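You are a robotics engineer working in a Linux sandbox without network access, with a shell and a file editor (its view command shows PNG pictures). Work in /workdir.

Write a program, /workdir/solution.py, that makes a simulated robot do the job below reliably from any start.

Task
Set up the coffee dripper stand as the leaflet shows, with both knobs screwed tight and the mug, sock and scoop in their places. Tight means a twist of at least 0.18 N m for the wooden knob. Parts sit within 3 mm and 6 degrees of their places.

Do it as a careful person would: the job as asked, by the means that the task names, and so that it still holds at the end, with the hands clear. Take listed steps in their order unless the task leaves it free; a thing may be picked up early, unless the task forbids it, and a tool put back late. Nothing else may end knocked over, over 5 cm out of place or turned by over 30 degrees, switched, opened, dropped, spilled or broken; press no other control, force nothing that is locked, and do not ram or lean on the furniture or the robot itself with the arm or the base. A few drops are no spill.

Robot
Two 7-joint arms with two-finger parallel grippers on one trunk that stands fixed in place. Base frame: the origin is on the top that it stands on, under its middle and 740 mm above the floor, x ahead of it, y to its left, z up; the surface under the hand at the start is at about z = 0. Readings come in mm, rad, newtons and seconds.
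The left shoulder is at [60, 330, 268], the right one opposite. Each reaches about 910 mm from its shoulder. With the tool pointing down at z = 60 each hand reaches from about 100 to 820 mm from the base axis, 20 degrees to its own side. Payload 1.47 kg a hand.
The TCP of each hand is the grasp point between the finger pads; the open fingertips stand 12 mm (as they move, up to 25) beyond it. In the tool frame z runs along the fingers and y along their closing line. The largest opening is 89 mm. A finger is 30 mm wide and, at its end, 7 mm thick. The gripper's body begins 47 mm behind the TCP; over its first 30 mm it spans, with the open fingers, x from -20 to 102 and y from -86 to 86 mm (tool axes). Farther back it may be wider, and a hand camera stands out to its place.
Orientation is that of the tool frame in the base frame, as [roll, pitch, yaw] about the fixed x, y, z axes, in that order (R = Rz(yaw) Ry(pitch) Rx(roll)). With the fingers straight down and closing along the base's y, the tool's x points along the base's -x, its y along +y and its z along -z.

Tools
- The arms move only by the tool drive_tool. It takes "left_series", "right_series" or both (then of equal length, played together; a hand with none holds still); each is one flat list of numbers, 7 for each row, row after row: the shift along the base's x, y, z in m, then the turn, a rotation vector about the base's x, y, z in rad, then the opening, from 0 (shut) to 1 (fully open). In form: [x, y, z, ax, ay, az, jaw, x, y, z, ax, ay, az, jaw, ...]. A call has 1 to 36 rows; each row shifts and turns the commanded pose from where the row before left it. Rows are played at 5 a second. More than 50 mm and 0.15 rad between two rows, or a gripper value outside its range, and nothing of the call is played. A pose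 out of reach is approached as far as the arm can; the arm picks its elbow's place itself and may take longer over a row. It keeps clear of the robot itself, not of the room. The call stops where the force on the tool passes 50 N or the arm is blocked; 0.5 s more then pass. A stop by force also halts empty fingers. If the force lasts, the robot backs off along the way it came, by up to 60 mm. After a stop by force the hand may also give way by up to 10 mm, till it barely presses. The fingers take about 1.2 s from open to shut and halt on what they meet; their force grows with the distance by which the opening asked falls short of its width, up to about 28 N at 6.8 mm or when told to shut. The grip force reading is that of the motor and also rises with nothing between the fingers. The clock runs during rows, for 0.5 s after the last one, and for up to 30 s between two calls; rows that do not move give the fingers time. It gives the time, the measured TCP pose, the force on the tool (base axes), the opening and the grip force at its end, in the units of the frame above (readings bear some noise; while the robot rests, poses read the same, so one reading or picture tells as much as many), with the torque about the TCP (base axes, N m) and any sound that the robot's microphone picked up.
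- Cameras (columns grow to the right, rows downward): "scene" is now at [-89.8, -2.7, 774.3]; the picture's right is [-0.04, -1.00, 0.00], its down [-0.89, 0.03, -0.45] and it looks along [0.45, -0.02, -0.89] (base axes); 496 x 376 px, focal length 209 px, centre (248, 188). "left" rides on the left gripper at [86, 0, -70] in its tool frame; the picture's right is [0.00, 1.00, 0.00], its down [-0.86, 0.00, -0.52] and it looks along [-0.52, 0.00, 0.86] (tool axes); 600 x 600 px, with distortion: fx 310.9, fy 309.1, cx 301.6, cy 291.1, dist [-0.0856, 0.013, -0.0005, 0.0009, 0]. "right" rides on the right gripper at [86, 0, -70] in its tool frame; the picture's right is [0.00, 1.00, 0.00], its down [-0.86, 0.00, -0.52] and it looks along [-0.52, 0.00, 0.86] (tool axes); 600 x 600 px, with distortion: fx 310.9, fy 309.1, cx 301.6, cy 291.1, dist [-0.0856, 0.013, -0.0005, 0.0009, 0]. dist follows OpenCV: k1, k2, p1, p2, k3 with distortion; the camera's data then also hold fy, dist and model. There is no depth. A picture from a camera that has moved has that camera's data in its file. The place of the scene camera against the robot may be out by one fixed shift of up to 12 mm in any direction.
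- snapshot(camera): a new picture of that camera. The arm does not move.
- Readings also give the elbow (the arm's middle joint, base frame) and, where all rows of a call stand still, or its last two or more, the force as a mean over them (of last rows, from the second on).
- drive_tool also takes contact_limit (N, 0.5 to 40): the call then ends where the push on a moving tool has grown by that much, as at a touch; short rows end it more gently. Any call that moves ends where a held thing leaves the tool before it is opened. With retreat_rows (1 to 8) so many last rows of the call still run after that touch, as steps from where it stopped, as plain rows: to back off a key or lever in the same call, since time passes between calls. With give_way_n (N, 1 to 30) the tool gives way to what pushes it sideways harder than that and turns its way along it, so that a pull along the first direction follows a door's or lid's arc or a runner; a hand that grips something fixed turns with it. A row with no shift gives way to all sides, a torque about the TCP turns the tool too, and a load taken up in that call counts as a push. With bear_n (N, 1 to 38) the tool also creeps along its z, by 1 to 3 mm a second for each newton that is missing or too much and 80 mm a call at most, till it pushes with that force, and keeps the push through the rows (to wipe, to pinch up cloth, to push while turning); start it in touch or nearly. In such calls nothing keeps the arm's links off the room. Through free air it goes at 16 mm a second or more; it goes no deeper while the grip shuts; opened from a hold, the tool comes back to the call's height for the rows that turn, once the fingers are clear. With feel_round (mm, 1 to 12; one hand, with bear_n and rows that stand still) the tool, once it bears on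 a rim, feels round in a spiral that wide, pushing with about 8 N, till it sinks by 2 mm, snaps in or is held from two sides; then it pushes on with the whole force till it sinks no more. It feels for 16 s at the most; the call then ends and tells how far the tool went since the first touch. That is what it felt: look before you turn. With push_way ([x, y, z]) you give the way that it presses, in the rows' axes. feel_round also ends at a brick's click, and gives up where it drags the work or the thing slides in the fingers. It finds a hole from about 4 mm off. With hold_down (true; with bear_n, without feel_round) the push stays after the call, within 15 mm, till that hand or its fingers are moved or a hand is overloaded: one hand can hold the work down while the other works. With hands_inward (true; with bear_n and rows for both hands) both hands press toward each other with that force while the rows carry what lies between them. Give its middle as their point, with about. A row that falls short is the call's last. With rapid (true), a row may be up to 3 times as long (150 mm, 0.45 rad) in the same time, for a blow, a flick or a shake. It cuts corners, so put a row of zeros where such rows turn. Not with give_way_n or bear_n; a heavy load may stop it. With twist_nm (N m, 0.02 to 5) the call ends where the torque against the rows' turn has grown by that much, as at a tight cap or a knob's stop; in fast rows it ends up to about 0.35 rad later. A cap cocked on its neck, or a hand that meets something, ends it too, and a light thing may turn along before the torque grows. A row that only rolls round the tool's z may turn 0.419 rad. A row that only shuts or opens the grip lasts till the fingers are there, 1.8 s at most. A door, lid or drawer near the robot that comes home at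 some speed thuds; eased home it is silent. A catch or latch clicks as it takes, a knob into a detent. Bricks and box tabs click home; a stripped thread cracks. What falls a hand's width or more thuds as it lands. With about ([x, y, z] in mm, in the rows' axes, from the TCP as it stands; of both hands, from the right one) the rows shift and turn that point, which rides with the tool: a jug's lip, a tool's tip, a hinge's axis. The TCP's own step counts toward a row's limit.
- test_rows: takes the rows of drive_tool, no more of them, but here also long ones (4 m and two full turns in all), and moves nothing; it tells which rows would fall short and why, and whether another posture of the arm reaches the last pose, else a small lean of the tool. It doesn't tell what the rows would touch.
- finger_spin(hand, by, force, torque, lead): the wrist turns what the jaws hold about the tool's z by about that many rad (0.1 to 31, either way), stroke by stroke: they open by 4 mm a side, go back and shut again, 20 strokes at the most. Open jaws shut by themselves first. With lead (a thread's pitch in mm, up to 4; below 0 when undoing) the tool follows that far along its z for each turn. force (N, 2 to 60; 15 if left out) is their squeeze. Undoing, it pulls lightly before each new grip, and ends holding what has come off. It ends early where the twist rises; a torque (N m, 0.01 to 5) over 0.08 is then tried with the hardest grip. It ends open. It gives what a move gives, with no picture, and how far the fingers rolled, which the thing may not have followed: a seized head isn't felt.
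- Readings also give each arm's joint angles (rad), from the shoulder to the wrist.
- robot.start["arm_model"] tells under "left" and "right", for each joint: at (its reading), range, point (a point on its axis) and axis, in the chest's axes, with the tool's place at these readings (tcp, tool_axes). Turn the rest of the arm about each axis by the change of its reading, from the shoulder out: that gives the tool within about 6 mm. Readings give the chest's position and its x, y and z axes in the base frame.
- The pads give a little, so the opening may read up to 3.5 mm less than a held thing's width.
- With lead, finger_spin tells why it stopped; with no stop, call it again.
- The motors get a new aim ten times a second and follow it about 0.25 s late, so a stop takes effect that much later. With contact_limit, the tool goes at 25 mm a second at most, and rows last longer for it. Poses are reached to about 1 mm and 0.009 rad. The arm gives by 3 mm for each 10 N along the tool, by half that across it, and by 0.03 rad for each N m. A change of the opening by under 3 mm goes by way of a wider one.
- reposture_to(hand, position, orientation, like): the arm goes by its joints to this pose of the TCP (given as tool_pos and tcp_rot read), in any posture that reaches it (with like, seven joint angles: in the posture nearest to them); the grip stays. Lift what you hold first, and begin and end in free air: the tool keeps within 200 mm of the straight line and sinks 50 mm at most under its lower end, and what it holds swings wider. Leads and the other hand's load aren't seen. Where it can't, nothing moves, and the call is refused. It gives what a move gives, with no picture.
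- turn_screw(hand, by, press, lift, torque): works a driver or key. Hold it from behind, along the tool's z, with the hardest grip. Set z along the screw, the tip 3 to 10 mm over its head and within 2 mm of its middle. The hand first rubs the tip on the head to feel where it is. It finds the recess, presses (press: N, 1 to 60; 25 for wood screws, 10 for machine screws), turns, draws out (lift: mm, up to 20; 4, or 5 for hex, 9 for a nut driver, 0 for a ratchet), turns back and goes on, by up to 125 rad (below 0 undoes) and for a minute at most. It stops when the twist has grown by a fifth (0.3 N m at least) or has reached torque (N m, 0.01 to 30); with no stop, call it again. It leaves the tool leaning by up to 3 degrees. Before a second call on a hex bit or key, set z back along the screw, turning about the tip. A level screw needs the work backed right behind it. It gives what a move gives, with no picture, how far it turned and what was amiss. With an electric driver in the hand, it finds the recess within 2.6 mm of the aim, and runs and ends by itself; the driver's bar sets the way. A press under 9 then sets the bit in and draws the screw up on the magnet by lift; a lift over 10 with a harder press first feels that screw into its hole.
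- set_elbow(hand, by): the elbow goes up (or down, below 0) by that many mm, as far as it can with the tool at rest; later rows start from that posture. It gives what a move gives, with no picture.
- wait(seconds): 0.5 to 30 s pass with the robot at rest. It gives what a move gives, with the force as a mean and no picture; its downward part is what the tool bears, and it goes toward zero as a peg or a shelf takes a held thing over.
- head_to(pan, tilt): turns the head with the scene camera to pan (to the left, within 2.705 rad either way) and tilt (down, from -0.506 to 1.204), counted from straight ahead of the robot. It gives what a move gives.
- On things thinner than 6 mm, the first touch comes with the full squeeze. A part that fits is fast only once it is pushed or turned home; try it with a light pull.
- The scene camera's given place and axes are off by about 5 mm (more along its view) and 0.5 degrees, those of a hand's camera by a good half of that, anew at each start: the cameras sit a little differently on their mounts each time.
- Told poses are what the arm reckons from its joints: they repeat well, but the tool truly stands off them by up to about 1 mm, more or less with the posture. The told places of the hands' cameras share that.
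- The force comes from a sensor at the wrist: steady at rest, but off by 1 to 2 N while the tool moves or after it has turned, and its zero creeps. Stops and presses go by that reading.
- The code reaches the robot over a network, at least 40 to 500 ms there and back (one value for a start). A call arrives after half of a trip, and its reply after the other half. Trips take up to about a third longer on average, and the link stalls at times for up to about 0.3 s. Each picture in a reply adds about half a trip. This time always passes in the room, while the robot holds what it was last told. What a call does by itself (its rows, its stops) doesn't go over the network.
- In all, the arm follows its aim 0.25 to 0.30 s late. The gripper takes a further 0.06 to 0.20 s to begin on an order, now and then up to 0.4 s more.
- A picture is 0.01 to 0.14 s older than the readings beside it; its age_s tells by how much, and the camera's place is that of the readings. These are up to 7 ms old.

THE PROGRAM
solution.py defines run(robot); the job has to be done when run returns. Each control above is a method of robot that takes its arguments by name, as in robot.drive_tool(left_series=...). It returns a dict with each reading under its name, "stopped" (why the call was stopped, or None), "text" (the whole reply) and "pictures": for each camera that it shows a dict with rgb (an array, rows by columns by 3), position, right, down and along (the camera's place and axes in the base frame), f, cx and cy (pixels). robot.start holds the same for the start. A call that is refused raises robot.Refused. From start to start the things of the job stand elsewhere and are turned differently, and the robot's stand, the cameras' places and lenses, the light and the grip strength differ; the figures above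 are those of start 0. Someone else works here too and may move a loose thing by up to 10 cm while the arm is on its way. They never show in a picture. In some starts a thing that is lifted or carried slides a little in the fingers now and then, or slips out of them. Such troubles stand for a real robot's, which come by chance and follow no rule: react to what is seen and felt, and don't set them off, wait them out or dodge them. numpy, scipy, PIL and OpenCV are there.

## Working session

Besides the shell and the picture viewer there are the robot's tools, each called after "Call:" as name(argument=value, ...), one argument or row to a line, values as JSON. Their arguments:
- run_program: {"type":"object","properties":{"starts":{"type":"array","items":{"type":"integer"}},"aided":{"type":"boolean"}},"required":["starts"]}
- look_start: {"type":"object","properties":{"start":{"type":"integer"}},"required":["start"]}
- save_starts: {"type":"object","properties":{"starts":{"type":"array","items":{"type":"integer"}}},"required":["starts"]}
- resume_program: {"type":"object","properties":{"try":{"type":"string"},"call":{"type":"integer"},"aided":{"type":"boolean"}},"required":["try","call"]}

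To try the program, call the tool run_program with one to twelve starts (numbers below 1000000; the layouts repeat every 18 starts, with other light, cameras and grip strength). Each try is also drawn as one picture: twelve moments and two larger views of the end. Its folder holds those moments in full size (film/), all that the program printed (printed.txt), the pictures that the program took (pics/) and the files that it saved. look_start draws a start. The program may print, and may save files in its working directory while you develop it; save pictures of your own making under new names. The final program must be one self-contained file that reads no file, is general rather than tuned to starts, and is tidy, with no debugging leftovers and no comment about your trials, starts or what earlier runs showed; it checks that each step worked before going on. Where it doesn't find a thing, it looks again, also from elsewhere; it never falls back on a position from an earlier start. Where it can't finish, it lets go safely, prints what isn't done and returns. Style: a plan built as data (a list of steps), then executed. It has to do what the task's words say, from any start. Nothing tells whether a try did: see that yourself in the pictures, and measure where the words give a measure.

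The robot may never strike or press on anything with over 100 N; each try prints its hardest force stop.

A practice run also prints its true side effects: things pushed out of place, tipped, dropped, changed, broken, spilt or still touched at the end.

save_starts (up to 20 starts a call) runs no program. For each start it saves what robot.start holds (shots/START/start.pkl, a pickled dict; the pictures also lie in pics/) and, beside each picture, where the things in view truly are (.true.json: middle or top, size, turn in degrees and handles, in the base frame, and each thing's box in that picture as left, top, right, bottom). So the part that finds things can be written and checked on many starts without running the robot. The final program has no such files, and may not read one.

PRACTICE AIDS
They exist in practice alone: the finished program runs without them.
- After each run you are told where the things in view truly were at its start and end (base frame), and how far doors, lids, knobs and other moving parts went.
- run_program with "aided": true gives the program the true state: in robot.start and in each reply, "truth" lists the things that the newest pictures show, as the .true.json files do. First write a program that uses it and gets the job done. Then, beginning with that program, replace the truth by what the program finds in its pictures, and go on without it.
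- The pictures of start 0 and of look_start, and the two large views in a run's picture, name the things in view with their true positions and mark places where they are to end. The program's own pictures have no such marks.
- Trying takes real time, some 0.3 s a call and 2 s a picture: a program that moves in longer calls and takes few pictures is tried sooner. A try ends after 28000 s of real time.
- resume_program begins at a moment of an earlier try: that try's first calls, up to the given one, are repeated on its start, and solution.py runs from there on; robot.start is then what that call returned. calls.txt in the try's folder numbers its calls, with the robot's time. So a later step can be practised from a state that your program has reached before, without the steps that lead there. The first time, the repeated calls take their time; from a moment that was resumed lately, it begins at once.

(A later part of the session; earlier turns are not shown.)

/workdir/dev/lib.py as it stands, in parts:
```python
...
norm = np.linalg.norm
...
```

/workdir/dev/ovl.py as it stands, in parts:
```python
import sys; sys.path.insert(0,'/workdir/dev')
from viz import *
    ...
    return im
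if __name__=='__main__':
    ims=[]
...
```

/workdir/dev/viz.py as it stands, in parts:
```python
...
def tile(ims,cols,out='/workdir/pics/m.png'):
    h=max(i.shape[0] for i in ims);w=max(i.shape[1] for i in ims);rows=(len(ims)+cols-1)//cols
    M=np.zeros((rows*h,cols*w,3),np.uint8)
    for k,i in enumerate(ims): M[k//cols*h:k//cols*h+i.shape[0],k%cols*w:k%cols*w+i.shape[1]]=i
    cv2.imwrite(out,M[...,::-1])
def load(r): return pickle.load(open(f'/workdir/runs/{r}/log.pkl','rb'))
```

Call:
run_program(
  starts=[36,37,38,39,40,41,42,43,44,45,46,47],
  aided=true,
)

```text
start 36: the program ran to its end; ended at 13 s after 10 calls; force stops 0; side effects: none; picture: runs/009_start36/film.png
truly, at the start (base frame, mm): dripper base middle [194.0, 159.0, 11.0], turned 143.0 degrees; dripper post middle [214.0, -31.0, 10.0], turned 48.0 degrees; dripper post middle [182.0, -102.0, 10.0], turned 45.0 degrees; dripper top middle [347.0, 319.0, 7.0], turned -146.0 degrees; enamel mug middle [204.0, -267.0, 33.0], turned -47.0 degrees; cotton coffee sock middle [380.0, 66.0, 15.0], turned 176.0 degrees; coffee scoop middle [558.0, 120.0, 9.0], turned -17.0 degrees; wooden knob middle [460.0, -106.0, 13.0], turned -75.0 degrees; wooden knob middle [401.0, 215.0, 13.0], turned -40.0 degrees; scoop block middle [679.0, 283.0, 13.0], turned 45.0 degrees; leaflet middle [282.0, 536.0, 133.0], turned 47.0 degrees; clay beaker middle [64.0, -106.0, 46.0], turned 45.0 degrees
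truly, at the end (base frame, mm): dripper base middle [194.0, 159.0, 11.0], turned 143.0 degrees; dripper post middle [214.0, -31.0, 10.0], turned 48.0 degrees; dripper post middle [182.0, -102.0, 10.0], turned 45.0 degrees; dripper top middle [347.0, 319.0, 7.0], turned -146.0 degrees; enamel mug middle [204.0, -267.0, 33.0], turned -47.0 degrees; cotton coffee sock middle [380.0, 66.0, 15.0], turned 176.0 degrees; coffee scoop middle [558.0, 120.0, 9.0], turned -17.0 degrees; wooden knob middle [460.0, -106.0, 13.0], turned -75.0 degrees; wooden knob middle [401.0, 215.0, 13.0], turned -40.0 degrees; scoop block middle [679.0, 283.0, 13.0], turned 45.0 degrees; leaflet middle [282.0, 536.0, 133.0], turned 47.0 degrees
['stopped', 'text', 'clock', 'left_tool_pos', 'left_tcp_rot', 'left_force', 'left_torque', 'left_opening', 'left_gripper_force', 'left_joint angles', 'left_elbow', 'right_tool_pos', 'right_tcp_rot', 'right_force', 'right_torque', 'right_opening', 'right_gripper_force', 'right_joint angles', 'right_elbow', 'chest position', 'chest axes', 'head pan, tilt', 'truth', 'pictures']

start 37: the program ran to its end; ended at 12 s after 10 calls; force stops 0; side effects: none; picture: runs/009_start37/film.png
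truly, at the start (base frame, mm): dripper base middle [221.0, 163.0, 11.0], turned -123.0 degrees; dripper post middle [291.0, -104.0, 10.0], turned 38.0 degrees; dripper post middle [128.0, -25.0, 10.0], turned 43.0 degrees; dripper top middle [520.0, 336.0, 7.0], turned -8.0 degrees; enamel mug middle [407.0, 27.0, 33.0], turned 112.0 degrees; cotton coffee sock middle [43.0, -150.0, 60.0], turned 64.0 degrees; coffee scoop middle [536.0, 105.0, 9.0], turned -71.0 degrees; wooden knob middle [255.0, 11.0, 13.0], turned -35.0 degrees; wooden knob middle [490.0, -5.0, 13.0], turned -128.0 degrees; scoop block middle [679.0, 283.0, 13.0], turned 45.0 degrees; leaflet middle [347.0, 572.0, 133.0], turned 40.0 degrees
truly, at the end (base frame, mm): dripper base middle [221.0, 163.0, 11.0], turned -123.0 degrees; dripper post middle [291.0, -104.0, 10.0], turned 38.0 degrees; dripper post middle [128.0, -25.0, 10.0], turned 43.0 degrees; dripper top middle [520.0, 336.0, 7.0], turned -8.0 degrees; enamel mug middle [407.0, 27.0, 33.0], turned 112.0 degrees; cotton coffee sock middle [43.0, -150.0, 60.0], turned 64.0 degrees; coffee scoop middle [536.0, 105.0, 9.0], turned -71.0 degrees; wooden knob middle [255.0, 11.0, 13.0], turned -35.0 degrees; wooden knob middle [490.0, -5.0, 13.0], turned -128.0 degrees; scoop block middle [679.0, 283.0, 13.0], turned 45.0 degrees; leaflet middle [347.0, 572.0, 133.0], turned 40.0 degrees
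['stopped', 'text', 'clock', 'left_tool_pos', 'left_tcp_rot', 'left_force', 'left_torque', 'left_opening', 'left_gripper_force', 'left_joint angles', 'left_elbow', 'right_tool_pos', 'right_tcp_rot', 'right_force', 'right_torque', 'right_opening', 'right_gripper_force', 'right_joint angles', 'right_elbow', 'chest position', 'chest axes', 'head pan, tilt', 'truth', 'pictures']

start 38: the program ran to its end; ended at 12 s after 10 calls; force stops 0; side effects: none; picture: runs/009_start38/film.png
truly, at the start (base frame, mm): dripper base middle [260.0, 119.0, 11.0], turned -124.0 degrees; dripper post middle [223.0, -49.0, 10.0], turned 47.0 degrees; dripper post middle [201.0, -102.0, 10.0], turned 42.0 degrees; dripper top middle [522.0, 300.0, 7.0], turned 49.0 degrees; enamel mug middle [183.0, -286.0, 33.0], turned 125.0 degrees; cotton coffee sock middle [106.0, -116.0, 60.0], turned 44.0 degrees; coffee scoop middle [545.0, 7.0, 9.0], turned -126.0 degrees; wooden knob middle [435.0, -6.0, 13.0], turned -106.0 degrees; wooden knob middle [299.0, -55.0, 13.0], turned 36.0 degrees; scoop block middle [679.0, 283.0, 13.0], turned 45.0 degrees; leaflet middle [321.0, 494.0, 133.0], turned 39.0 degrees; clay beaker middle [85.0, -95.0, 46.0], turned 52.0 degrees
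truly, at the end (base frame, mm): dripper base middle [260.0, 119.0, 11.0], turned -124.0 degrees; dripper post middle [223.0, -49.0, 10.0], turned 47.0 degrees; dripper post middle [201.0, -102.0, 10.0], turned 42.0 degrees; dripper top middle [522.0, 300.0, 7.0], turned 49.0 degrees; enamel mug middle [183.0, -286.0, 33.0], turned 125.0 degrees; coffee scoop middle [545.0, 7.0, 9.0], turned -126.0 degrees; wooden knob middle [435.0, -6.0, 13.0], turned -106.0 degrees; wooden knob middle [299.0, -55.0, 13.0], turned 36.0 degrees; scoop block middle [679.0, 283.0, 13.0], turned 45.0 degrees; leaflet middle [321.0, 494.0, 133.0], turned 39.0 degrees
['stopped', 'text', 'clock', 'left_tool_pos', 'left_tcp_rot', 'left_force', 'left_torque', 'left_opening', 'left_gripper_force', 'left_joint angles', 'left_elbow', 'right_tool_pos', 'right_tcp_rot', 'right_force', 'right_torque', 'right_opening', 'right_gripper_force', 'right_joint angles', 'right_elbow', 'chest position', 'chest axes', 'head pan, tilt', 'truth', 'pictures']

start 39: the program ran to its end; ended at 14 s after 10 calls; force stops 0; side effects: none; picture: runs/009_start39/film.png
truly, at the start (base frame, mm): dripper base middle [431.0, 90.0, 11.0], turned 42.0 degrees; dripper post middle [338.0, -72.0, 10.0], turned 39.0 degrees; dripper post middle [186.0, -7.0, 10.0], turned 51.0 degrees; dripper top middle [528.0, 318.0, 7.0], turned 19.0 degrees; enamel mug middle [197.0, -315.0, 33.0], turned -94.0 degrees; cotton coffee sock middle [173.0, 175.0, 15.0], turned -157.0 degrees; coffee scoop middle [350.0, 222.0, 9.0], turned -64.0 degrees; wooden knob middle [765.0, 324.0, 13.0], turned -60.0 degrees; wooden knob middle [609.0, 217.0, 13.0], turned -122.0 degrees; leaflet middle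 [324.0, 508.0, 133.0], turned 60.0 degrees; scoop block middle [679.0, 283.0, 13.0], turned 45.0 degrees; clay beaker middle [64.0, -106.0, 46.0], turned 45.0 degrees
truly, at the end (base frame, mm): dripper base middle [431.0, 90.0, 11.0], turned 42.0 degrees; dripper post middle [338.0, -72.0, 10.0], turned 39.0 degrees; dripper post middle [186.0, -7.0, 10.0], turned 51.0 degrees; dripper top middle [528.0, 318.0, 7.0], turned 19.0 degrees; enamel mug middle [197.0, -315.0, 33.0], turned -94.0 degrees; cotton coffee sock middle [173.0, 175.0, 15.0], turned -157.0 degrees; coffee scoop middle [350.0, 222.0, 9.0], turned -64.0 degrees; wooden knob middle [765.0, 324.0, 13.0], turned -60.0 degrees; wooden knob middle [609.0, 217.0, 13.0], turned -122.0 degrees; leaflet middle [324.0, 508.0, 133.0], turned 60.0 degrees; scoop block middle [679.0, 283.0, 13.0], turned 45.0 degrees
['stopped', 'text', 'clock', 'left_tool_pos', 'left_tcp_rot', 'left_force', 'left_torque', 'left_opening', 'left_gripper_force', 'left_joint angles', 'left_elbow', 'right_tool_pos', 'right_tcp_rot', 'right_force', 'right_torque', 'right_opening', 'right_gripper_force', 'right_joint angles', 'right_elbow', 'chest position', 'chest axes', 'head pan, tilt', 'truth', 'pictures']

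start 40: the program ran to its end; ended at 12 s after 10 calls; force stops 0; side effects: none; picture: runs/009_start40/film.png
truly, at the start (base frame, mm): dripper base middle [347.0, 152.0, 11.0], turned -126.0 degrees; dripper post middle [285.0, -27.0, 10.0], turned 33.0 degrees; dripper post middle [254.0, -128.0, 10.0], turned 59.0 degrees; dripper top middle [479.0, 350.0, 7.0], turned -53.0 degrees; enamel mug middle [436.0, -53.0, 33.0], turned -51.0 degrees; cotton coffee sock middle [97.0, -175.0, 53.0], turned -35.0 degrees; coffee scoop middle [608.0, 186.0, 9.0], turned 25.0 degrees; wooden knob middle [577.0, 111.0, 13.0], turned -82.0 degrees; wooden knob middle [603.0, 48.0, 13.0], turned -119.0 degrees; leaflet middle [373.0, 555.0, 133.0], turned 41.0 degrees; scoop block middle [679.0, 283.0, 13.0], turned 45.0 degrees; clay beaker middle [86.0, -104.0, 46.0], turned 60.0 degrees
truly, at the end (base frame, mm): dripper base middle [347.0, 152.0, 11.0], turned -126.0 degrees; dripper post middle [285.0, -27.0, 10.0], turned 33.0 degrees; dripper post middle [254.0, -128.0, 10.0], turned 59.0 degrees; dripper top middle [479.0, 350.0, 7.0], turned -53.0 degrees; enamel mug middle [436.0, -53.0, 33.0], turned -51.0 degrees; coffee scoop middle [608.0, 186.0, 9.0], turned 25.0 degrees; wooden knob middle [577.0, 111.0, 13.0], turned -82.0 degrees; wooden knob middle [603.0, 48.0, 13.0], turned -119.0 degrees; leaflet middle [373.0, 555.0, 133.0], turned 41.0 degrees; scoop block middle [679.0, 283.0, 13.0], turned 45.0 degrees
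['stopped', 'text', 'clock', 'left_tool_pos', 'left_tcp_rot', 'left_force', 'left_torque', 'left_opening', 'left_gripper_force', 'left_joint angles', 'left_elbow', 'right_tool_pos', 'right_tcp_rot', 'right_force', 'right_torque', 'right_opening', 'right_gripper_force', 'right_joint angles', 'right_elbow', 'chest position', 'chest axes', 'head pan, tilt', 'truth', 'pictures']

start 41: the program ran to its end; ended at 13 s after 10 calls; force stops 0; side effects: none; picture: runs/009_start41/film.png
truly, at the start (base frame, mm): dripper base middle [189.0, 184.0, 11.0], turned 144.0 degrees; dripper post middle [161.0, -39.0, 10.0], turned 57.0 degrees; dripper post middle [140.0, -119.0, 10.0], turned 45.0 degrees; dripper top middle [464.0, 101.0, 7.0], turned 57.0 degrees; enamel mug middle [267.0, 8.0, 33.0], turned -65.0 degrees; cotton coffee sock middle [-13.0, -171.0, 60.0], turned -2.0 degrees; coffee scoop middle [725.0, 314.0, 9.0], turned -7.0 degrees; wooden knob middle [546.0, 345.0, 13.0], turned 98.0 degrees; wooden knob middle [604.0, 180.0, 13.0], turned 81.0 degrees; leaflet middle [373.0, 477.0, 133.0], turned 27.0 degrees; scoop block middle [608.0, 283.0, 13.0], turned 45.0 degrees
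truly, at the end (base frame, mm): dripper base middle [189.0, 184.0, 11.0], turned 144.0 degrees; dripper post middle [161.0, -39.0, 10.0], turned 57.0 degrees; dripper top middle [464.0, 101.0, 7.0], turned 57.0 degrees; enamel mug middle [267.0, 8.0, 33.0], turned -65.0 degrees; coffee scoop middle [725.0, 314.0, 9.0], turned -7.0 degrees; wooden knob middle [546.0, 345.0, 13.0], turned 98.0 degrees; wooden knob middle [604.0, 180.0, 13.0], turned 81.0 degrees; leaflet middle [373.0, 477.0, 133.0], turned 27.0 degrees; scoop block middle [608.0, 283.0, 13.0], turned 45.0 degrees
['stopped', 'text', 'clock', 'left_tool_pos', 'left_tcp_rot', 'left_force', 'left_torque', 'left_opening', 'left_gripper_force', 'left_joint angles', 'left_elbow', 'right_tool_pos', 'right_tcp_rot', 'right_force', 'right_torque', 'right_opening', 'right_gripper_force', 'right_joint angles', 'right_elbow', 'chest position', 'chest axes', 'head pan, tilt', 'truth', 'pictures']

start 42: the program ran to its end; ended at 11 s after 10 calls; force stops 0; side effects: none; picture: runs/009_start42/film.png
truly, at the start (base frame, mm): dripper base middle [334.0, 93.0, 11.0], turned 41.0 degrees; dripper post middle [288.0, -93.0, 10.0], turned 36.0 degrees; dripper post middle [203.0, -112.0, 10.0], turned 47.0 degrees; dripper top middle [600.0, 346.0, 7.0], turned -139.0 degrees; enamel mug middle [200.0, -222.0, 33.0], turned -142.0 degrees; cotton coffee sock middle [71.0, 97.0, 15.0], turned -123.0 degrees; coffee scoop middle [752.0, 321.0, 9.0], turned -132.0 degrees; wooden knob middle [281.0, 210.0, 13.0], turned -2.0 degrees; wooden knob middle [537.0, 72.0, 13.0], turned -14.0 degrees; scoop block middle [679.0, 283.0, 13.0], turned 45.0 degrees; leaflet middle [330.0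, 557.0, 133.0], turned 36.0 degrees
truly, at the end (base frame, mm): dripper base middle [334.0, 93.0, 11.0], turned 41.0 degrees; dripper top middle [600.0, 346.0, 7.0], turned -139.0 degrees; cotton coffee sock middle [71.0, 97.0, 15.0], turned -123.0 degrees; coffee scoop middle [752.0, 321.0, 9.0], turned -132.0 degrees; wooden knob middle [281.0, 210.0, 13.0], turned -2.0 degrees; wooden knob middle [537.0, 72.0, 13.0], turned -14.0 degrees; scoop block middle [679.0, 283.0, 13.0], turned 45.0 degrees; leaflet middle [330.0, 557.0, 133.0], turned 36.0 degrees
['stopped', 'text', 'clock', 'left_tool_pos', 'left_tcp_rot', 'left_force', 'left_torque', 'left_opening', 'left_gripper_force', 'left_joint angles', 'left_elbow', 'right_tool_pos', 'right_tcp_rot', 'right_force', 'right_torque', 'right_opening', 'right_gripper_force', 'right_joint angles', 'right_elbow', 'chest position', 'chest axes', 'head pan, tilt', 'truth', 'pictures']

start 43: the program ran to its end; ended at 10 s after 10 calls; force stops 0; side effects: none; picture: runs/009_start43/film.png
truly, at the start (base frame, mm): dripper base middle [216.0, 179.0, 11.0], turned 150.0 degrees; dripper post middle [225.0, -48.0, 10.0], turned 47.0 degrees; dripper post middle [189.0, -91.0, 10.0], turned 48.0 degrees; dripper top middle [473.0, 236.0, 7.0], turned -46.0 degrees; enamel mug middle [418.0, 26.0, 33.0], turned -89.0 degrees; cotton coffee sock middle [122.0, -154.0, 60.0], turned 41.0 degrees; coffee scoop middle [576.0, 296.0, 9.0], turned 65.0 degrees; wooden knob middle [406.0, 163.0, 13.0], turned -165.0 degrees; wooden knob middle [622.0, 198.0, 13.0], turned -31.0 degrees; leaflet middle [391.0, 498.0, 133.0], turned 56.0 degrees; scoop block middle [679.0, 283.0, 13.0],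 turned 45.0 degrees
truly, at the end (base frame, mm): dripper base middle [216.0, 179.0, 11.0], turned 150.0 degrees; dripper post middle [225.0, -48.0, 10.0], turned 47.0 degrees; dripper post middle [189.0, -91.0, 10.0], turned 48.0 degrees; dripper top middle [473.0, 236.0, 7.0], turned -46.0 degrees; enamel mug middle [418.0, 26.0, 33.0], turned -89.0 degrees; coffee scoop middle [576.0, 296.0, 9.0], turned 65.0 degrees; wooden knob middle [406.0, 163.0, 13.0], turned -165.0 degrees; wooden knob middle [622.0, 198.0, 13.0], turned -31.0 degrees; leaflet middle [391.0, 498.0, 133.0], turned 56.0 degrees; scoop block middle [679.0, 283.0, 13.0], turned 45.0 degrees
['stopped', 'text', 'clock', 'left_tool_pos', 'left_tcp_rot', 'left_force', 'left_torque', 'left_opening', 'left_gripper_force', 'left_joint angles', 'left_elbow', 'right_tool_pos', 'right_tcp_rot', 'right_force', 'right_torque', 'right_opening', 'right_gripper_force', 'right_joint angles', 'right_elbow', 'chest position', 'chest axes', 'head pan, tilt', 'truth', 'pictures']

start 44: the program ran to its end; ended at 13 s after 10 calls; force stops 0; side effects: none; picture: runs/009_start44/film.png
truly, at the start (base frame, mm): dripper base middle [268.0, 51.0, 11.0], turned 117.0 degrees; dripper post middle [205.0, -87.0, 10.0], turned 54.0 degrees; dripper post middle [139.0, -118.0, 10.0], turned 49.0 degrees; dripper top middle [410.0, 343.0, 7.0], turned 137.0 degrees; enamel mug middle [108.0, -205.0, 33.0], turned 159.0 degrees; cotton coffee sock middle [-37.0, -139.0, 60.0], turned 73.0 degrees; coffee scoop middle [520.0, 403.0, 9.0], turned 13.0 degrees; wooden knob middle [502.0, 195.0, 13.0], turned 53.0 degrees; wooden knob middle [440.0, 167.0, 13.0], turned -81.0 degrees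; scoop block middle [608.0, 283.0, 13.0], turned 45.0 degrees; leaflet middle [292.0, 571.0, 133.0], turned 43.0 degrees
truly, at the end (base frame, mm): dripper base middle [268.0, 51.0, 11.0], turned 117.0 degrees; dripper post middle [205.0, -87.0, 10.0], turned 54.0 degrees; dripper post middle [139.0, -118.0, 10.0], turned 49.0 degrees; dripper top middle [410.0, 343.0, 7.0], turned 137.0 degrees; cotton coffee sock middle [-37.0, -139.0, 60.0], turned 73.0 degrees; coffee scoop middle [520.0, 403.0, 9.0], turned 13.0 degrees; wooden knob middle [502.0, 195.0, 13.0], turned 53.0 degrees; wooden knob middle [440.0, 167.0, 13.0], turned -81.0 degrees; scoop block middle [608.0, 283.0, 13.0], turned 45.0 degrees; leaflet middle [292.0, 571.0, 133.0], turned 43.0 degrees
['stopped', 'text', 'clock', 'left_tool_pos', 'left_tcp_rot', 'left_force', 'left_torque', 'left_opening', 'left_gripper_force', 'left_joint angles', 'left_elbow', 'right_tool_pos', 'right_tcp_rot', 'right_force', 'right_torque', 'right_opening', 'right_gripper_force', 'right_joint angles', 'right_elbow', 'chest position', 'chest axes', 'head pan, tilt', 'truth', 'pictures']

start 45: the program ran to its end; ended at 10 s after 10 calls; force stops 0; side effects: none; picture: runs/009_start45/film.png
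truly, at the start (base frame, mm): dripper base middle [376.0, 59.0, 11.0], turned -160.0 degrees; dripper post middle [199.0, 8.0, 10.0], turned 44.0 degrees; dripper post middle [151.0, -41.0, 10.0], turned 38.0 degrees; dripper top middle [459.0, 276.0, 7.0], turned 147.0 degrees; enamel mug middle [335.0, -204.0, 33.0], turned 51.0 degrees; cotton coffee sock middle [80.0, -129.0, 60.0], turned -1.0 degrees; coffee scoop middle [746.0, 316.0, 8.0], turned -3.0 degrees; wooden knob middle [574.0, 396.0, 13.0], turned 25.0 degrees; wooden knob middle [551.0, 43.0, 13.0], turned 53.0 degrees; clay beaker middle [80.0, -100.0, 46.0], turned 7.0 degrees
truly, at the end (base frame, mm): dripper base middle [376.0, 59.0, 11.0], turned -160.0 degrees; dripper post middle [199.0, 8.0, 10.0], turned 44.0 degrees; dripper post middle [151.0, -41.0, 10.0], turned 38.0 degrees; dripper top middle [459.0, 276.0, 7.0], turned 147.0 degrees; enamel mug middle [335.0, -204.0, 33.0], turned 51.0 degrees; coffee scoop middle [746.0, 316.0, 8.0], turned -3.0 degrees; wooden knob middle [574.0, 396.0, 13.0], turned 25.0 degrees; wooden knob middle [551.0, 43.0, 13.0], turned 53.0 degrees
['stopped', 'text', 'clock', 'left_tool_pos', 'left_tcp_rot', 'left_force', 'left_torque', 'left_opening', 'left_gripper_force', 'left_joint angles', 'left_elbow', 'right_tool_pos', 'right_tcp_rot', 'right_force', 'right_torque', 'right_opening', 'right_gripper_force', 'right_joint angles', 'right_elbow', 'chest position', 'chest axes', 'head pan, tilt', 'truth', 'pictures']

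start 46: the program ran to its end; ended at 10 s after 10 calls; force stops 0; side effects: none; picture: runs/009_start46/film.png
truly, at the start (base frame, mm): dripper base middle [384.0, -11.0, 11.0], turned -14.0 degrees; dripper post middle [196.0, -19.0, 10.0], turned 49.0 degrees; dripper post middle [212.0, -143.0, 10.0], turned 44.0 degrees; dripper top middle [514.0, 297.0, 7.0], turned -136.0 degrees; enamel mug middle [217.0, -238.0, 33.0], turned -56.0 degrees; cotton coffee sock middle [-40.0, -162.0, 15.0], turned -132.0 degrees; coffee scoop middle [587.0, 166.0, 9.0], turned 91.0 degrees; wooden knob middle [520.0, 59.0, 13.0], turned 106.0 degrees; wooden knob middle [796.0, 253.0, 13.0], turned -40.0 degrees; scoop block middle [679.0, 283.0, 13.0], turned 45.0 degrees; leaflet middle [418.0, 528.0, 133.0], turned 45.0 degrees; clay beaker middle [64.0, -106.0, 46.0], turned 45.0 degrees
truly, at the end (base frame, mm): dripper base middle [384.0, -11.0, 11.0], turned -14.0 degrees; dripper post middle [196.0, -19.0, 10.0], turned 49.0 degrees; dripper post middle [212.0, -143.0, 10.0], turned 44.0 degrees; dripper top middle [514.0, 297.0, 7.0], turned -136.0 degrees; enamel mug middle [217.0, -238.0, 33.0], turned -56.0 degrees; cotton coffee sock middle [-40.0, -162.0, 15.0], turned -132.0 degrees; coffee scoop middle [587.0, 166.0, 9.0], turned 91.0 degrees; wooden knob middle [520.0, 59.0, 13.0], turned 106.0 degrees; wooden knob middle [796.0, 253.0, 13.0], turned -40.0 degrees; scoop block middle [679.0, 283.0, 13.0], turned 45.0 degrees; leaflet middle [418.0, 528.0, 133.0], turned 45.0 degrees
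['stopped', 'text', 'clock', 'left_tool_pos', 'left_tcp_rot', 'left_force', 'left_torque', 'left_opening', 'left_gripper_force', 'left_joint angles', 'left_elbow', 'right_tool_pos', 'right_tcp_rot', 'right_force', 'right_torque', 'right_opening', 'right_gripper_force', 'right_joint angles', 'right_elbow', 'chest position', 'chest axes', 'head pan, tilt', 'truth', 'pictures']

start 47: the program ran to its end; ended at 12 s after 10 calls; force stops 0; side effects: none; picture: runs/009_start47/film.png
truly, at the start (base frame, mm): dripper base middle [462.0, 27.0, 11.0], turned 56.0 degrees; dripper post middle [336.0, -92.0, 10.0], turned 46.0 degrees; dripper post middle [252.0, -141.0, 10.0], turned 45.0 degrees; dripper top middle [477.0, 299.0, 7.0], turned 37.0 degrees; enamel mug middle [208.0, -233.0, 33.0], turned 10.0 degrees; cotton coffee sock middle [266.0, 125.0, 15.0], turned -138.0 degrees; coffee scoop middle [568.0, 213.0, 9.0], turned 106.0 degrees; wooden knob middle [709.0, 144.0, 13.0], turned 50.0 degrees; wooden knob middle [634.0, 123.0, 13.0], turned -21.0 degrees; scoop block middle [679.0, 283.0, 13.0], turned 45.0 degrees; leaflet middle [366.0, 549.0, 133.0], turned 56.0 degrees
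truly, at the end (base frame, mm): dripper base middle [462.0, 27.0, 11.0], turned 56.0 degrees; dripper post middle [336.0, -92.0, 10.0], turned 46.0 degrees; dripper post middle [252.0, -141.0, 10.0], turned 45.0 degrees; dripper top middle [477.0, 299.0, 7.0], turned 37.0 degrees; cotton coffee sock middle [266.0, 125.0, 15.0], turned -138.0 degrees; coffee scoop middle [568.0, 213.0, 9.0], turned 106.0 degrees; wooden knob middle [709.0, 144.0, 13.0], turned 50.0 degrees; wooden knob middle [634.0, 123.0, 13.0], turned -21.0 degrees; scoop block middle [679.0, 283.0, 13.0], turned 45.0 degrees; leaflet middle [366.0, 549.0, 133.0], turned 56.0 degrees
['stopped', 'text', 'clock', 'left_tool_pos', 'left_tcp_rot', 'left_force', 'left_torque', 'left_opening', 'left_gripper_force', 'left_joint angles', 'left_elbow', 'right_tool_pos', 'right_tcp_rot', 'right_force', 'right_torque', 'right_opening', 'right_gripper_force', 'right_joint angles', 'right_elbow', 'chest position', 'chest axes', 'head pan, tilt', 'truth', 'pictures']
```

Call:
run_program(
  starts=[48,49,50,51,52,53,68,69],
  aided=true,
)

```text
start 48: the program ran to its end; ended at 11 s after 10 calls; force stops 0; side effects: none; picture: runs/010_start48/film.png
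truly, at the start (base frame, mm): dripper base middle [176.0, 154.0, 11.0], turned 57.0 degrees; dripper post middle [254.0, -18.0, 10.0], turned 94.0 degrees; dripper post middle [186.0, -66.0, 10.0], turned 89.0 degrees; dripper top middle [169.0, 434.0, 7.0], turned -180.0 degrees; enamel mug middle [390.0, -164.0, 33.0], turned 5.0 degrees; cotton coffee sock middle [152.0, -175.0, 60.0], turned 97.0 degrees; coffee scoop middle [370.0, 240.0, 9.0], turned 77.0 degrees; wooden knob middle [330.0, 316.0, 13.0], turned 10.0 degrees; wooden knob middle [406.0, 471.0, 13.0], turned -100.0 degrees; scoop block middle [330.0, 530.0, 13.0], turned 90.0 degrees
truly, at the end (base frame, mm): dripper base middle [176.0, 154.0, 11.0], turned 57.0 degrees; dripper post middle [254.0, -18.0, 10.0], turned 94.0 degrees; dripper post middle [186.0, -66.0, 10.0], turned 89.0 degrees; dripper top middle [169.0, 434.0, 7.0], turned -180.0 degrees; enamel mug middle [390.0, -164.0, 33.0], turned 5.0 degrees; coffee scoop middle [370.0, 240.0, 9.0], turned 77.0 degrees; wooden knob middle [330.0, 316.0, 13.0], turned 10.0 degrees; wooden knob middle [406.0, 471.0, 13.0], turned -100.0 degrees; scoop block middle [330.0, 530.0, 13.0], turned 90.0 degrees
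['stopped', 'text', 'clock', 'left_tool_pos', 'left_tcp_rot', 'left_force', 'left_torque', 'left_opening', 'left_gripper_force', 'left_joint angles', 'left_elbow', 'right_tool_pos', 'right_tcp_rot', 'right_force', 'right_torque', 'right_opening', 'right_gripper_force', 'right_joint angles', 'right_elbow', 'chest position', 'chest axes', 'head pan, tilt', 'truth', 'pictures']

start 49: the program ran to its end; ended at 14 s after 10 calls; force stops 0; side effects: none; picture: runs/010_start49/film.png
truly, at the start (base frame, mm): dripper base middle [351.0, 65.0, 11.0], turned -46.0 degrees; dripper post middle [212.0, 4.0, 10.0], turned 42.0 degrees; dripper post middle [232.0, -129.0, 10.0], turned 65.0 degrees; dripper top middle [565.0, 247.0, 7.0], turned -39.0 degrees; enamel mug middle [168.0, -241.0, 33.0], turned -65.0 degrees; cotton coffee sock middle [75.0, -116.0, 60.0], turned 46.0 degrees; coffee scoop middle [416.0, 283.0, 9.0], turned -135.0 degrees; wooden knob middle [715.0, 166.0, 13.0], turned 43.0 degrees; wooden knob middle [783.0, 330.0, 13.0], turned -71.0 degrees; leaflet middle [386.0, 549.0, 133.0], turned 45.0 degrees; scoop block middle [679.0, 283.0, 13.0], turned 45.0 degrees; clay beaker middle [54.0, -96.0, 46.0], turned 54.0 degrees
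truly, at the end (base frame, mm): dripper base middle [351.0, 65.0, 11.0], turned -46.0 degrees; dripper post middle [212.0, 4.0, 10.0], turned 42.0 degrees; dripper post middle [232.0, -129.0, 10.0], turned 65.0 degrees; dripper top middle [565.0, 247.0, 7.0], turned -39.0 degrees; coffee scoop middle [416.0, 283.0, 9.0], turned -135.0 degrees; wooden knob middle [715.0, 166.0, 13.0], turned 43.0 degrees; wooden knob middle [783.0, 330.0, 13.0], turned -71.0 degrees; leaflet middle [386.0, 549.0, 133.0], turned 45.0 degrees; scoop block middle [679.0, 283.0, 13.0], turned 45.0 degrees
['stopped', 'text', 'clock', 'left_tool_pos', 'left_tcp_rot', 'left_force', 'left_torque', 'left_opening', 'left_gripper_force', 'left_joint angles', 'left_elbow', 'right_tool_pos', 'right_tcp_rot', 'right_force', 'right_torque', 'right_opening', 'right_gripper_force', 'right_joint angles', 'right_elbow', 'chest position', 'chest axes', 'head pan, tilt', 'truth', 'pictures']

start 50: the program ran to its end; ended at 16 s after 10 calls; force stops 0; side effects: none; picture: runs/010_start50/film.png
truly, at the start (base frame, mm): dripper base middle [186.0, 206.0, 11.0], turned 119.0 degrees; dripper post middle [292.0, 62.0, 10.0], turned 132.0 degrees; dripper post middle [287.0, -32.0, 10.0], turned 141.0 degrees; dripper top middle [-112.0, 349.0, 7.0], turned -32.0 degrees; enamel mug middle [527.0, -57.0, 33.0], turned 155.0 degrees; cotton coffee sock middle [246.0, -205.0, 60.0], turned 124.0 degrees; coffee scoop middle [3.0, 526.0, 9.0], turned -100.0 degrees; wooden knob middle [-74.0, 208.0, 13.0], turned -40.0 degrees; wooden knob middle [-5.0, 209.0, 13.0], turned 52.0 degrees
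truly, at the end (base frame, mm): dripper base middle [186.0, 206.0, 11.0], turned 119.0 degrees; dripper post middle [292.0, 62.0, 10.0], turned 132.0 degrees; dripper post middle [287.0, -32.0, 10.0], turned 141.0 degrees; dripper top middle [-112.0, 349.0, 7.0], turned -32.0 degrees; enamel mug middle [527.0, -57.0, 33.0], turned 155.0 degrees; coffee scoop middle [3.0, 526.0, 9.0], turned -100.0 degrees; wooden knob middle [-74.0, 208.0, 13.0], turned -40.0 degrees; wooden knob middle [-5.0, 209.0, 13.0], turned 52.0 degrees
['stopped', 'text', 'clock', 'left_tool_pos', 'left_tcp_rot', 'left_force', 'left_torque', 'left_opening', 'left_gripper_force', 'left_joint angles', 'left_elbow', 'right_tool_pos', 'right_tcp_rot', 'right_force', 'right_torque', 'right_opening', 'right_gripper_force', 'right_joint angles', 'right_elbow', 'chest position', 'chest axes', 'head pan, tilt', 'truth', 'pictures']

start 51: the program ran to its end; ended at 13 s after 10 calls; force stops 0; side effects: none; picture: runs/010_start51/film.png
truly, at the start (base frame, mm): dripper base middle [140.0, 102.0, 11.0], turned 95.0 degrees; dripper post middle [244.0, -39.0, 10.0], turned 143.0 degrees; dripper post middle [388.0, -57.0, 10.0], turned 131.0 degrees; dripper top middle [-110.0, 227.0, 7.0], turned 68.0 degrees; enamel mug middle [456.0, 102.0, 33.0], turned -52.0 degrees; cotton coffee sock middle [559.0, -156.0, 15.0], turned 103.0 degrees; coffee scoop middle [207.0, 278.0, 9.0], turned -144.0 degrees; wooden knob middle [295.0, 222.0, 13.0], turned -115.0 degrees; clay beaker middle [389.0, -219.0, 46.0], turned 135.0 degrees
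truly, at the end (base frame, mm): dripper base middle [140.0, 102.0, 11.0], turned 95.0 degrees; dripper post middle [244.0, -39.0, 10.0], turned 143.0 degrees; dripper post middle [388.0, -57.0, 10.0], turned 131.0 degrees; dripper top middle [-110.0, 227.0, 7.0], turned 68.0 degrees; enamel mug middle [456.0, 102.0, 33.0], turned -52.0 degrees; cotton coffee sock middle [559.0, -156.0, 15.0], turned 103.0 degrees; coffee scoop middle [207.0, 278.0, 9.0], turned -144.0 degrees; wooden knob middle [295.0, 222.0, 13.0], turned -115.0 degrees; clay beaker middle [389.0, -219.0, 46.0], turned 135.0 degrees
['stopped', 'text', 'clock', 'left_tool_pos', 'left_tcp_rot', 'left_force', 'left_torque', 'left_opening', 'left_gripper_force', 'left_joint angles', 'left_elbow', 'right_tool_pos', 'right_tcp_rot', 'right_force', 'right_torque', 'right_opening', 'right_gripper_force', 'right_joint angles', 'right_elbow', 'chest position', 'chest axes', 'head pan, tilt', 'truth', 'pictures']

start 52: the program ran to its end; ended at 11 s after 10 calls; force stops 0; side effects: none; picture: runs/010_start52/film.png
truly, at the start (base frame, mm): dripper base middle [250.0, 139.0, 11.0], turned -11.0 degrees; dripper post middle [231.0, -47.0, 10.0], turned 41.0 degrees; dripper post middle [157.0, -64.0, 10.0], turned 49.0 degrees; dripper top middle [524.0, 274.0, 7.0], turned 131.0 degrees; enamel mug middle [197.0, -310.0, 33.0], turned 133.0 degrees; cotton coffee sock middle [130.0, -178.0, 60.0], turned 17.0 degrees; coffee scoop middle [607.0, 226.0, 9.0], turned 15.0 degrees; wooden knob middle [388.0, 22.0, 13.0], turned -7.0 degrees; wooden knob middle [613.0, 123.0, 13.0], turned 48.0 degrees; leaflet middle [369.0, 519.0, 133.0], turned 41.0 degrees; scoop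 block middle [679.0, 283.0, 13.0], turned 45.0 degrees; clay beaker middle [122.0, -150.0, 46.0], turned 25.0 degrees
truly, at the end (base frame, mm): dripper base middle [250.0, 139.0, 11.0], turned -11.0 degrees; dripper post middle [231.0, -47.0, 10.0], turned 41.0 degrees; dripper post middle [157.0, -64.0, 10.0], turned 49.0 degrees; dripper top middle [524.0, 274.0, 7.0], turned 131.0 degrees; enamel mug middle [197.0, -310.0, 33.0], turned 133.0 degrees; coffee scoop middle [607.0, 226.0, 9.0], turned 15.0 degrees; wooden knob middle [388.0, 22.0, 13.0], turned -7.0 degrees; wooden knob middle [613.0, 123.0, 13.0], turned 48.0 degrees; leaflet middle [369.0, 519.0, 133.0], turned 41.0 degrees; scoop block middle [679.0, 283.0, 13.0], turned 45.0 degrees
['stopped', 'text', 'clock', 'left_tool_pos', 'left_tcp_rot', 'left_force', 'left_torque', 'left_opening', 'left_gripper_force', 'left_joint angles', 'left_elbow', 'right_tool_pos', 'right_tcp_rot', 'right_force', 'right_torque', 'right_opening', 'right_gripper_force', 'right_joint angles', 'right_elbow', 'chest position', 'chest axes', 'head pan, tilt', 'truth', 'pictures']

start 53: the program ran to its end; ended at 13 s after 10 calls; force stops 0; side effects: none; picture: runs/010_start53/film.png
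truly, at the start (base frame, mm): dripper base middle [341.0, 126.0, 11.0], turned 171.0 degrees; dripper post middle [162.0, 46.0, 10.0], turned 54.0 degrees; dripper post middle [230.0, -140.0, 10.0], turned 38.0 degrees; dripper top middle [574.0, 218.0, 7.0], turned 150.0 degrees; enamel mug middle [420.0, -112.0, 33.0], turned 86.0 degrees; cotton coffee sock middle [146.0, -255.0, 15.0], turned -97.0 degrees; coffee scoop middle [675.0, 441.0, 9.0], turned -149.0 degrees; wooden knob middle [571.0, 41.0, 13.0], turned 135.0 degrees; wooden knob middle [475.0, 36.0, 13.0], turned -52.0 degrees; leaflet middle [293.0, 558.0, 133.0], turned 46.0 degrees
truly, at the end (base frame, mm): dripper base middle [341.0, 126.0, 11.0], turned 171.0 degrees; dripper post middle [162.0, 46.0, 10.0], turned 54.0 degrees; dripper post middle [230.0, -140.0, 10.0], turned 38.0 degrees; dripper top middle [574.0, 218.0, 7.0], turned 150.0 degrees; enamel mug middle [420.0, -112.0, 33.0], turned 86.0 degrees; coffee scoop middle [675.0, 441.0, 9.0], turned -149.0 degrees; wooden knob middle [571.0, 41.0, 13.0], turned 135.0 degrees; wooden knob middle [475.0, 36.0, 13.0], turned -52.0 degrees; leaflet middle [293.0, 558.0, 133.0], turned 46.0 degrees
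['stopped', 'text', 'clock', 'left_tool_pos', 'left_tcp_rot', 'left_force', 'left_torque', 'left_opening', 'left_gripper_force', 'left_joint angles', 'left_elbow', 'right_tool_pos', 'right_tcp_rot', 'right_force', 'right_torque', 'right_opening', 'right_gripper_force', 'right_joint angles', 'right_elbow', 'chest position', 'chest axes', 'head pan, tilt', 'truth', 'pictures']

start 68: the program ran to its end; ended at 12 s after 10 calls; force stops 0; side effects: none; picture: runs/010_start68/film.png
truly, at the start (base frame, mm): dripper base middle [186.0, 206.0, 11.0], turned 119.0 degrees; dripper post middle [292.0, 62.0, 10.0], turned 132.0 degrees; dripper post middle [287.0, -32.0, 10.0], turned 140.0 degrees; dripper top middle [-112.0, 349.0, 7.0], turned -32.0 degrees; enamel mug middle [527.0, -57.0, 33.0], turned 155.0 degrees; cotton coffee sock middle [246.0, -205.0, 60.0], turned 124.0 degrees; coffee scoop middle [3.0, 526.0, 9.0], turned -100.0 degrees; wooden knob middle [-74.0, 208.0, 13.0], turned -40.0 degrees; wooden knob middle [-5.0, 209.0, 13.0], turned 52.0 degrees; clay beaker middle [222.0, -221.0, 46.0], turned 132.0 degrees
truly, at the end (base frame, mm): dripper base middle [186.0, 206.0, 11.0], turned 119.0 degrees; dripper post middle [292.0, 62.0, 10.0], turned 132.0 degrees; dripper post middle [287.0, -32.0, 10.0], turned 140.0 degrees; dripper top middle [-112.0, 349.0, 7.0], turned -32.0 degrees; enamel mug middle [527.0, -57.0, 33.0], turned 155.0 degrees; coffee scoop middle [3.0, 526.0, 9.0], turned -100.0 degrees; wooden knob middle [-74.0, 208.0, 13.0], turned -40.0 degrees; wooden knob middle [-5.0, 209.0, 13.0], turned 52.0 degrees
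['stopped', 'text', 'clock', 'left_tool_pos', 'left_tcp_rot', 'left_force', 'left_torque', 'left_opening', 'left_gripper_force', 'left_joint angles', 'left_elbow', 'right_tool_pos', 'right_tcp_rot', 'right_force', 'right_torque', 'right_opening', 'right_gripper_force', 'right_joint angles', 'right_elbow', 'chest position', 'chest axes', 'head pan, tilt', 'truth', 'pictures']

start 69: the program ran to its end; ended at 12 s after 10 calls; force stops 0; side effects: none; picture: runs/010_start69/film.png
truly, at the start (base frame, mm): dripper base middle [140.0, 102.0, 11.0], turned 95.0 degrees; dripper post middle [244.0, -39.0, 10.0], turned 143.0 degrees; dripper post middle [388.0, -57.0, 10.0], turned 131.0 degrees; dripper top middle [-110.0, 227.0, 7.0], turned 68.0 degrees; enamel mug middle [456.0, 102.0, 33.0], turned -52.0 degrees; cotton coffee sock middle [559.0, -156.0, 15.0], turned 103.0 degrees; coffee scoop middle [207.0, 278.0, 9.0], turned -144.0 degrees; wooden knob middle [295.0, 222.0, 13.0], turned -115.0 degrees; clay beaker middle [389.0, -219.0, 46.0], turned 135.0 degrees
truly, at the end (base frame, mm): dripper base middle [140.0, 102.0, 11.0], turned 95.0 degrees; dripper post middle [244.0, -39.0, 10.0], turned 143.0 degrees; dripper post middle [388.0, -57.0, 10.0], turned 131.0 degrees; dripper top middle [-110.0, 227.0, 7.0], turned 68.0 degrees; enamel mug middle [456.0, 102.0, 33.0], turned -52.0 degrees; cotton coffee sock middle [559.0, -156.0, 15.0], turned 103.0 degrees; coffee scoop middle [207.0, 278.0, 9.0], turned -144.0 degrees; wooden knob middle [295.0, 222.0, 13.0], turned -115.0 degrees; clay beaker middle [389.0, -219.0, 46.0], turned 135.0 degrees
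['stopped', 'text', 'clock', 'left_tool_pos', 'left_tcp_rot', 'left_force', 'left_torque', 'left_opening', 'left_gripper_force', 'left_joint angles', 'left_elbow', 'right_tool_pos', 'right_tcp_rot', 'right_force', 'right_torque', 'right_opening', 'right_gripper_force', 'right_joint angles', 'right_elbow', 'chest position', 'chest axes', 'head pan, tilt', 'truth', 'pictures']
```

```bash
cd /workdir; cat > dev/data.py <<'E'
import sys,glob,json; sys.path.insert(0,'/workdir/dev')
from viz import *
from lib import *
np.set_printoptions(precision=2,suppress=True,linewidth=170)
def truths(layout):
    T={}
    items=[t for c in ['scene','left','right'] for t in json.load(open(f'/workdir/shots/{layout}/pics/000_{c}.true.json'))['things']]
    for f in glob.glob('/workdir/runs/0[01][09]_start*/log.pkl'):
        if int(f.split('start')[1].split('/')[0])%18==layout and f.split('/')[3][:3] in('009','010'):
            for l in pickle.load(open(f,'rb')): items+=l['truth'] or []
    for t in items: T[(t['name'],round(t['centre'][0]/8),round(t['centre'][1]/8))]=t
    out=[]
    for t in T.values():
        if not any(o['name']==t['name'] and norm(np.subtract(o['centre'],t['centre']))<5 for o in out): out.append(t)
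    return out
if __name__=='__main__':
    A={l:truths(l) for l in range(18)}
    pickle.dump(A,open('/workdir/dev/truth.pkl','wb'))
    for l in A: print(l,len(A[l]),[(t['name'],t['centre'],t['yaw']) for t in A[l] if t['name'] in('leaflet','clay beaker','scoop block')])
E
python3 dev/data.py; cat > /tmp/a.py <<'E'
from data import *
ims=[]
for r in ['009_start41','010_start48','010_start50','010_start69']:
    ims+=[l['pic']['rgb'] for l in load(r)[4:]]
tile(ims,4)
E
cd dev; PYTHONPATH=. python3 /tmp/a.py
```

```text
0 12 [('leaflet', [282.0, 536.0, 133.0], 47.0), ('scoop block', [679.0, 283.0, 13.0], 45.0), ('clay beaker', [64.0, -106.0, 46.0], 45.0)]
1 11 [('leaflet', [347.0, 572.0, 133.0], 40.0), ('scoop block', [679.0, 283.0, 13.0], 45.0)]
2 12 [('clay beaker', [85.0, -95.0, 46.0], 52.0), ('scoop block', [679.0, 283.0, 13.0], 45.0), ('leaflet', [321.0, 494.0, 133.0], 39.0)]
3 12 [('leaflet', [324.0, 508.0, 133.0], 60.0), ('scoop block', [679.0, 283.0, 13.0], 45.0), ('clay beaker', [64.0, -106.0, 46.0], 45.0)]
4 12 [('scoop block', [679.0, 283.0, 13.0], 45.0), ('leaflet', [373.0, 555.0, 133.0], 41.0), ('clay beaker', [86.0, -104.0, 46.0], 60.0)]
5 11 [('leaflet', [373.0, 477.0, 133.0], 27.0), ('scoop block', [608.0, 283.0, 13.0], 45.0)]
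6 11 [('scoop block', [679.0, 283.0, 13.0], 45.0), ('leaflet', [330.0, 557.0, 133.0], 36.0)]
7 11 [('leaflet', [391.0, 498.0, 133.0], 56.0), ('scoop block', [679.0, 283.0, 13.0], 45.0)]
8 11 [('scoop block', [608.0, 283.0, 13.0], 45.0), ('leaflet', [292.0, 571.0, 133.0], 43.0)]
9 12 [('scoop block', [698.0, 251.0, 13.0], 40.0), ('leaflet', [354.0, 568.0, 133.0], 34.0), ('clay beaker', [80.0, -100.0, 46.0], 7.0)]
10 12 [('clay beaker', [64.0, -106.0, 46.0], 45.0), ('leaflet', [418.0, 528.0, 133.0], 45.0), ('scoop block', [679.0, 283.0, 13.0], 45.0)]
11 12 [('scoop block', [679.0, 283.0, 13.0], 45.0), ('leaflet', [366.0, 549.0, 133.0], 56.0), ('clay beaker', [64.0, -106.0, 46.0], 45.0)]
12 10 [('scoop block', [330.0, 530.0, 13.0], 90.0)]
13 12 [('leaflet', [386.0, 549.0, 133.0], 45.0), ('scoop block', [679.0, 283.0, 13.0], 45.0), ('clay beaker', [54.0, -96.0, 46.0], 54.0)]
14 10 [('clay beaker', [222.0, -221.0, 46.0], 132.0)]
15 9 [('clay beaker', [389.0, -219.0, 46.0], 135.0)]
16 12 [('scoop block', [679.0, 283.0, 13.0], 45.0), ('leaflet', [369.0, 519.0, 133.0], 41.0), ('clay beaker', [122.0, -150.0, 46.0], 25.0)]
17 11 [('leaflet', [293.0, 558.0, 133.0], 46.0), ('scoop block', [679.0, 283.0, 13.0], 45.0)]Traceback (most recent call last):
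  File "/tmp/a.py", line 1, in <module>
    from data import *
  File "/workdir/dev/data.py", line 2, in <module>
    from viz import *
  File "/workdir/dev/viz.py", line 1, in <module>
    import numpy as np,cv2,pickle
ModuleNotFoundError: No module named 'cv2'
```

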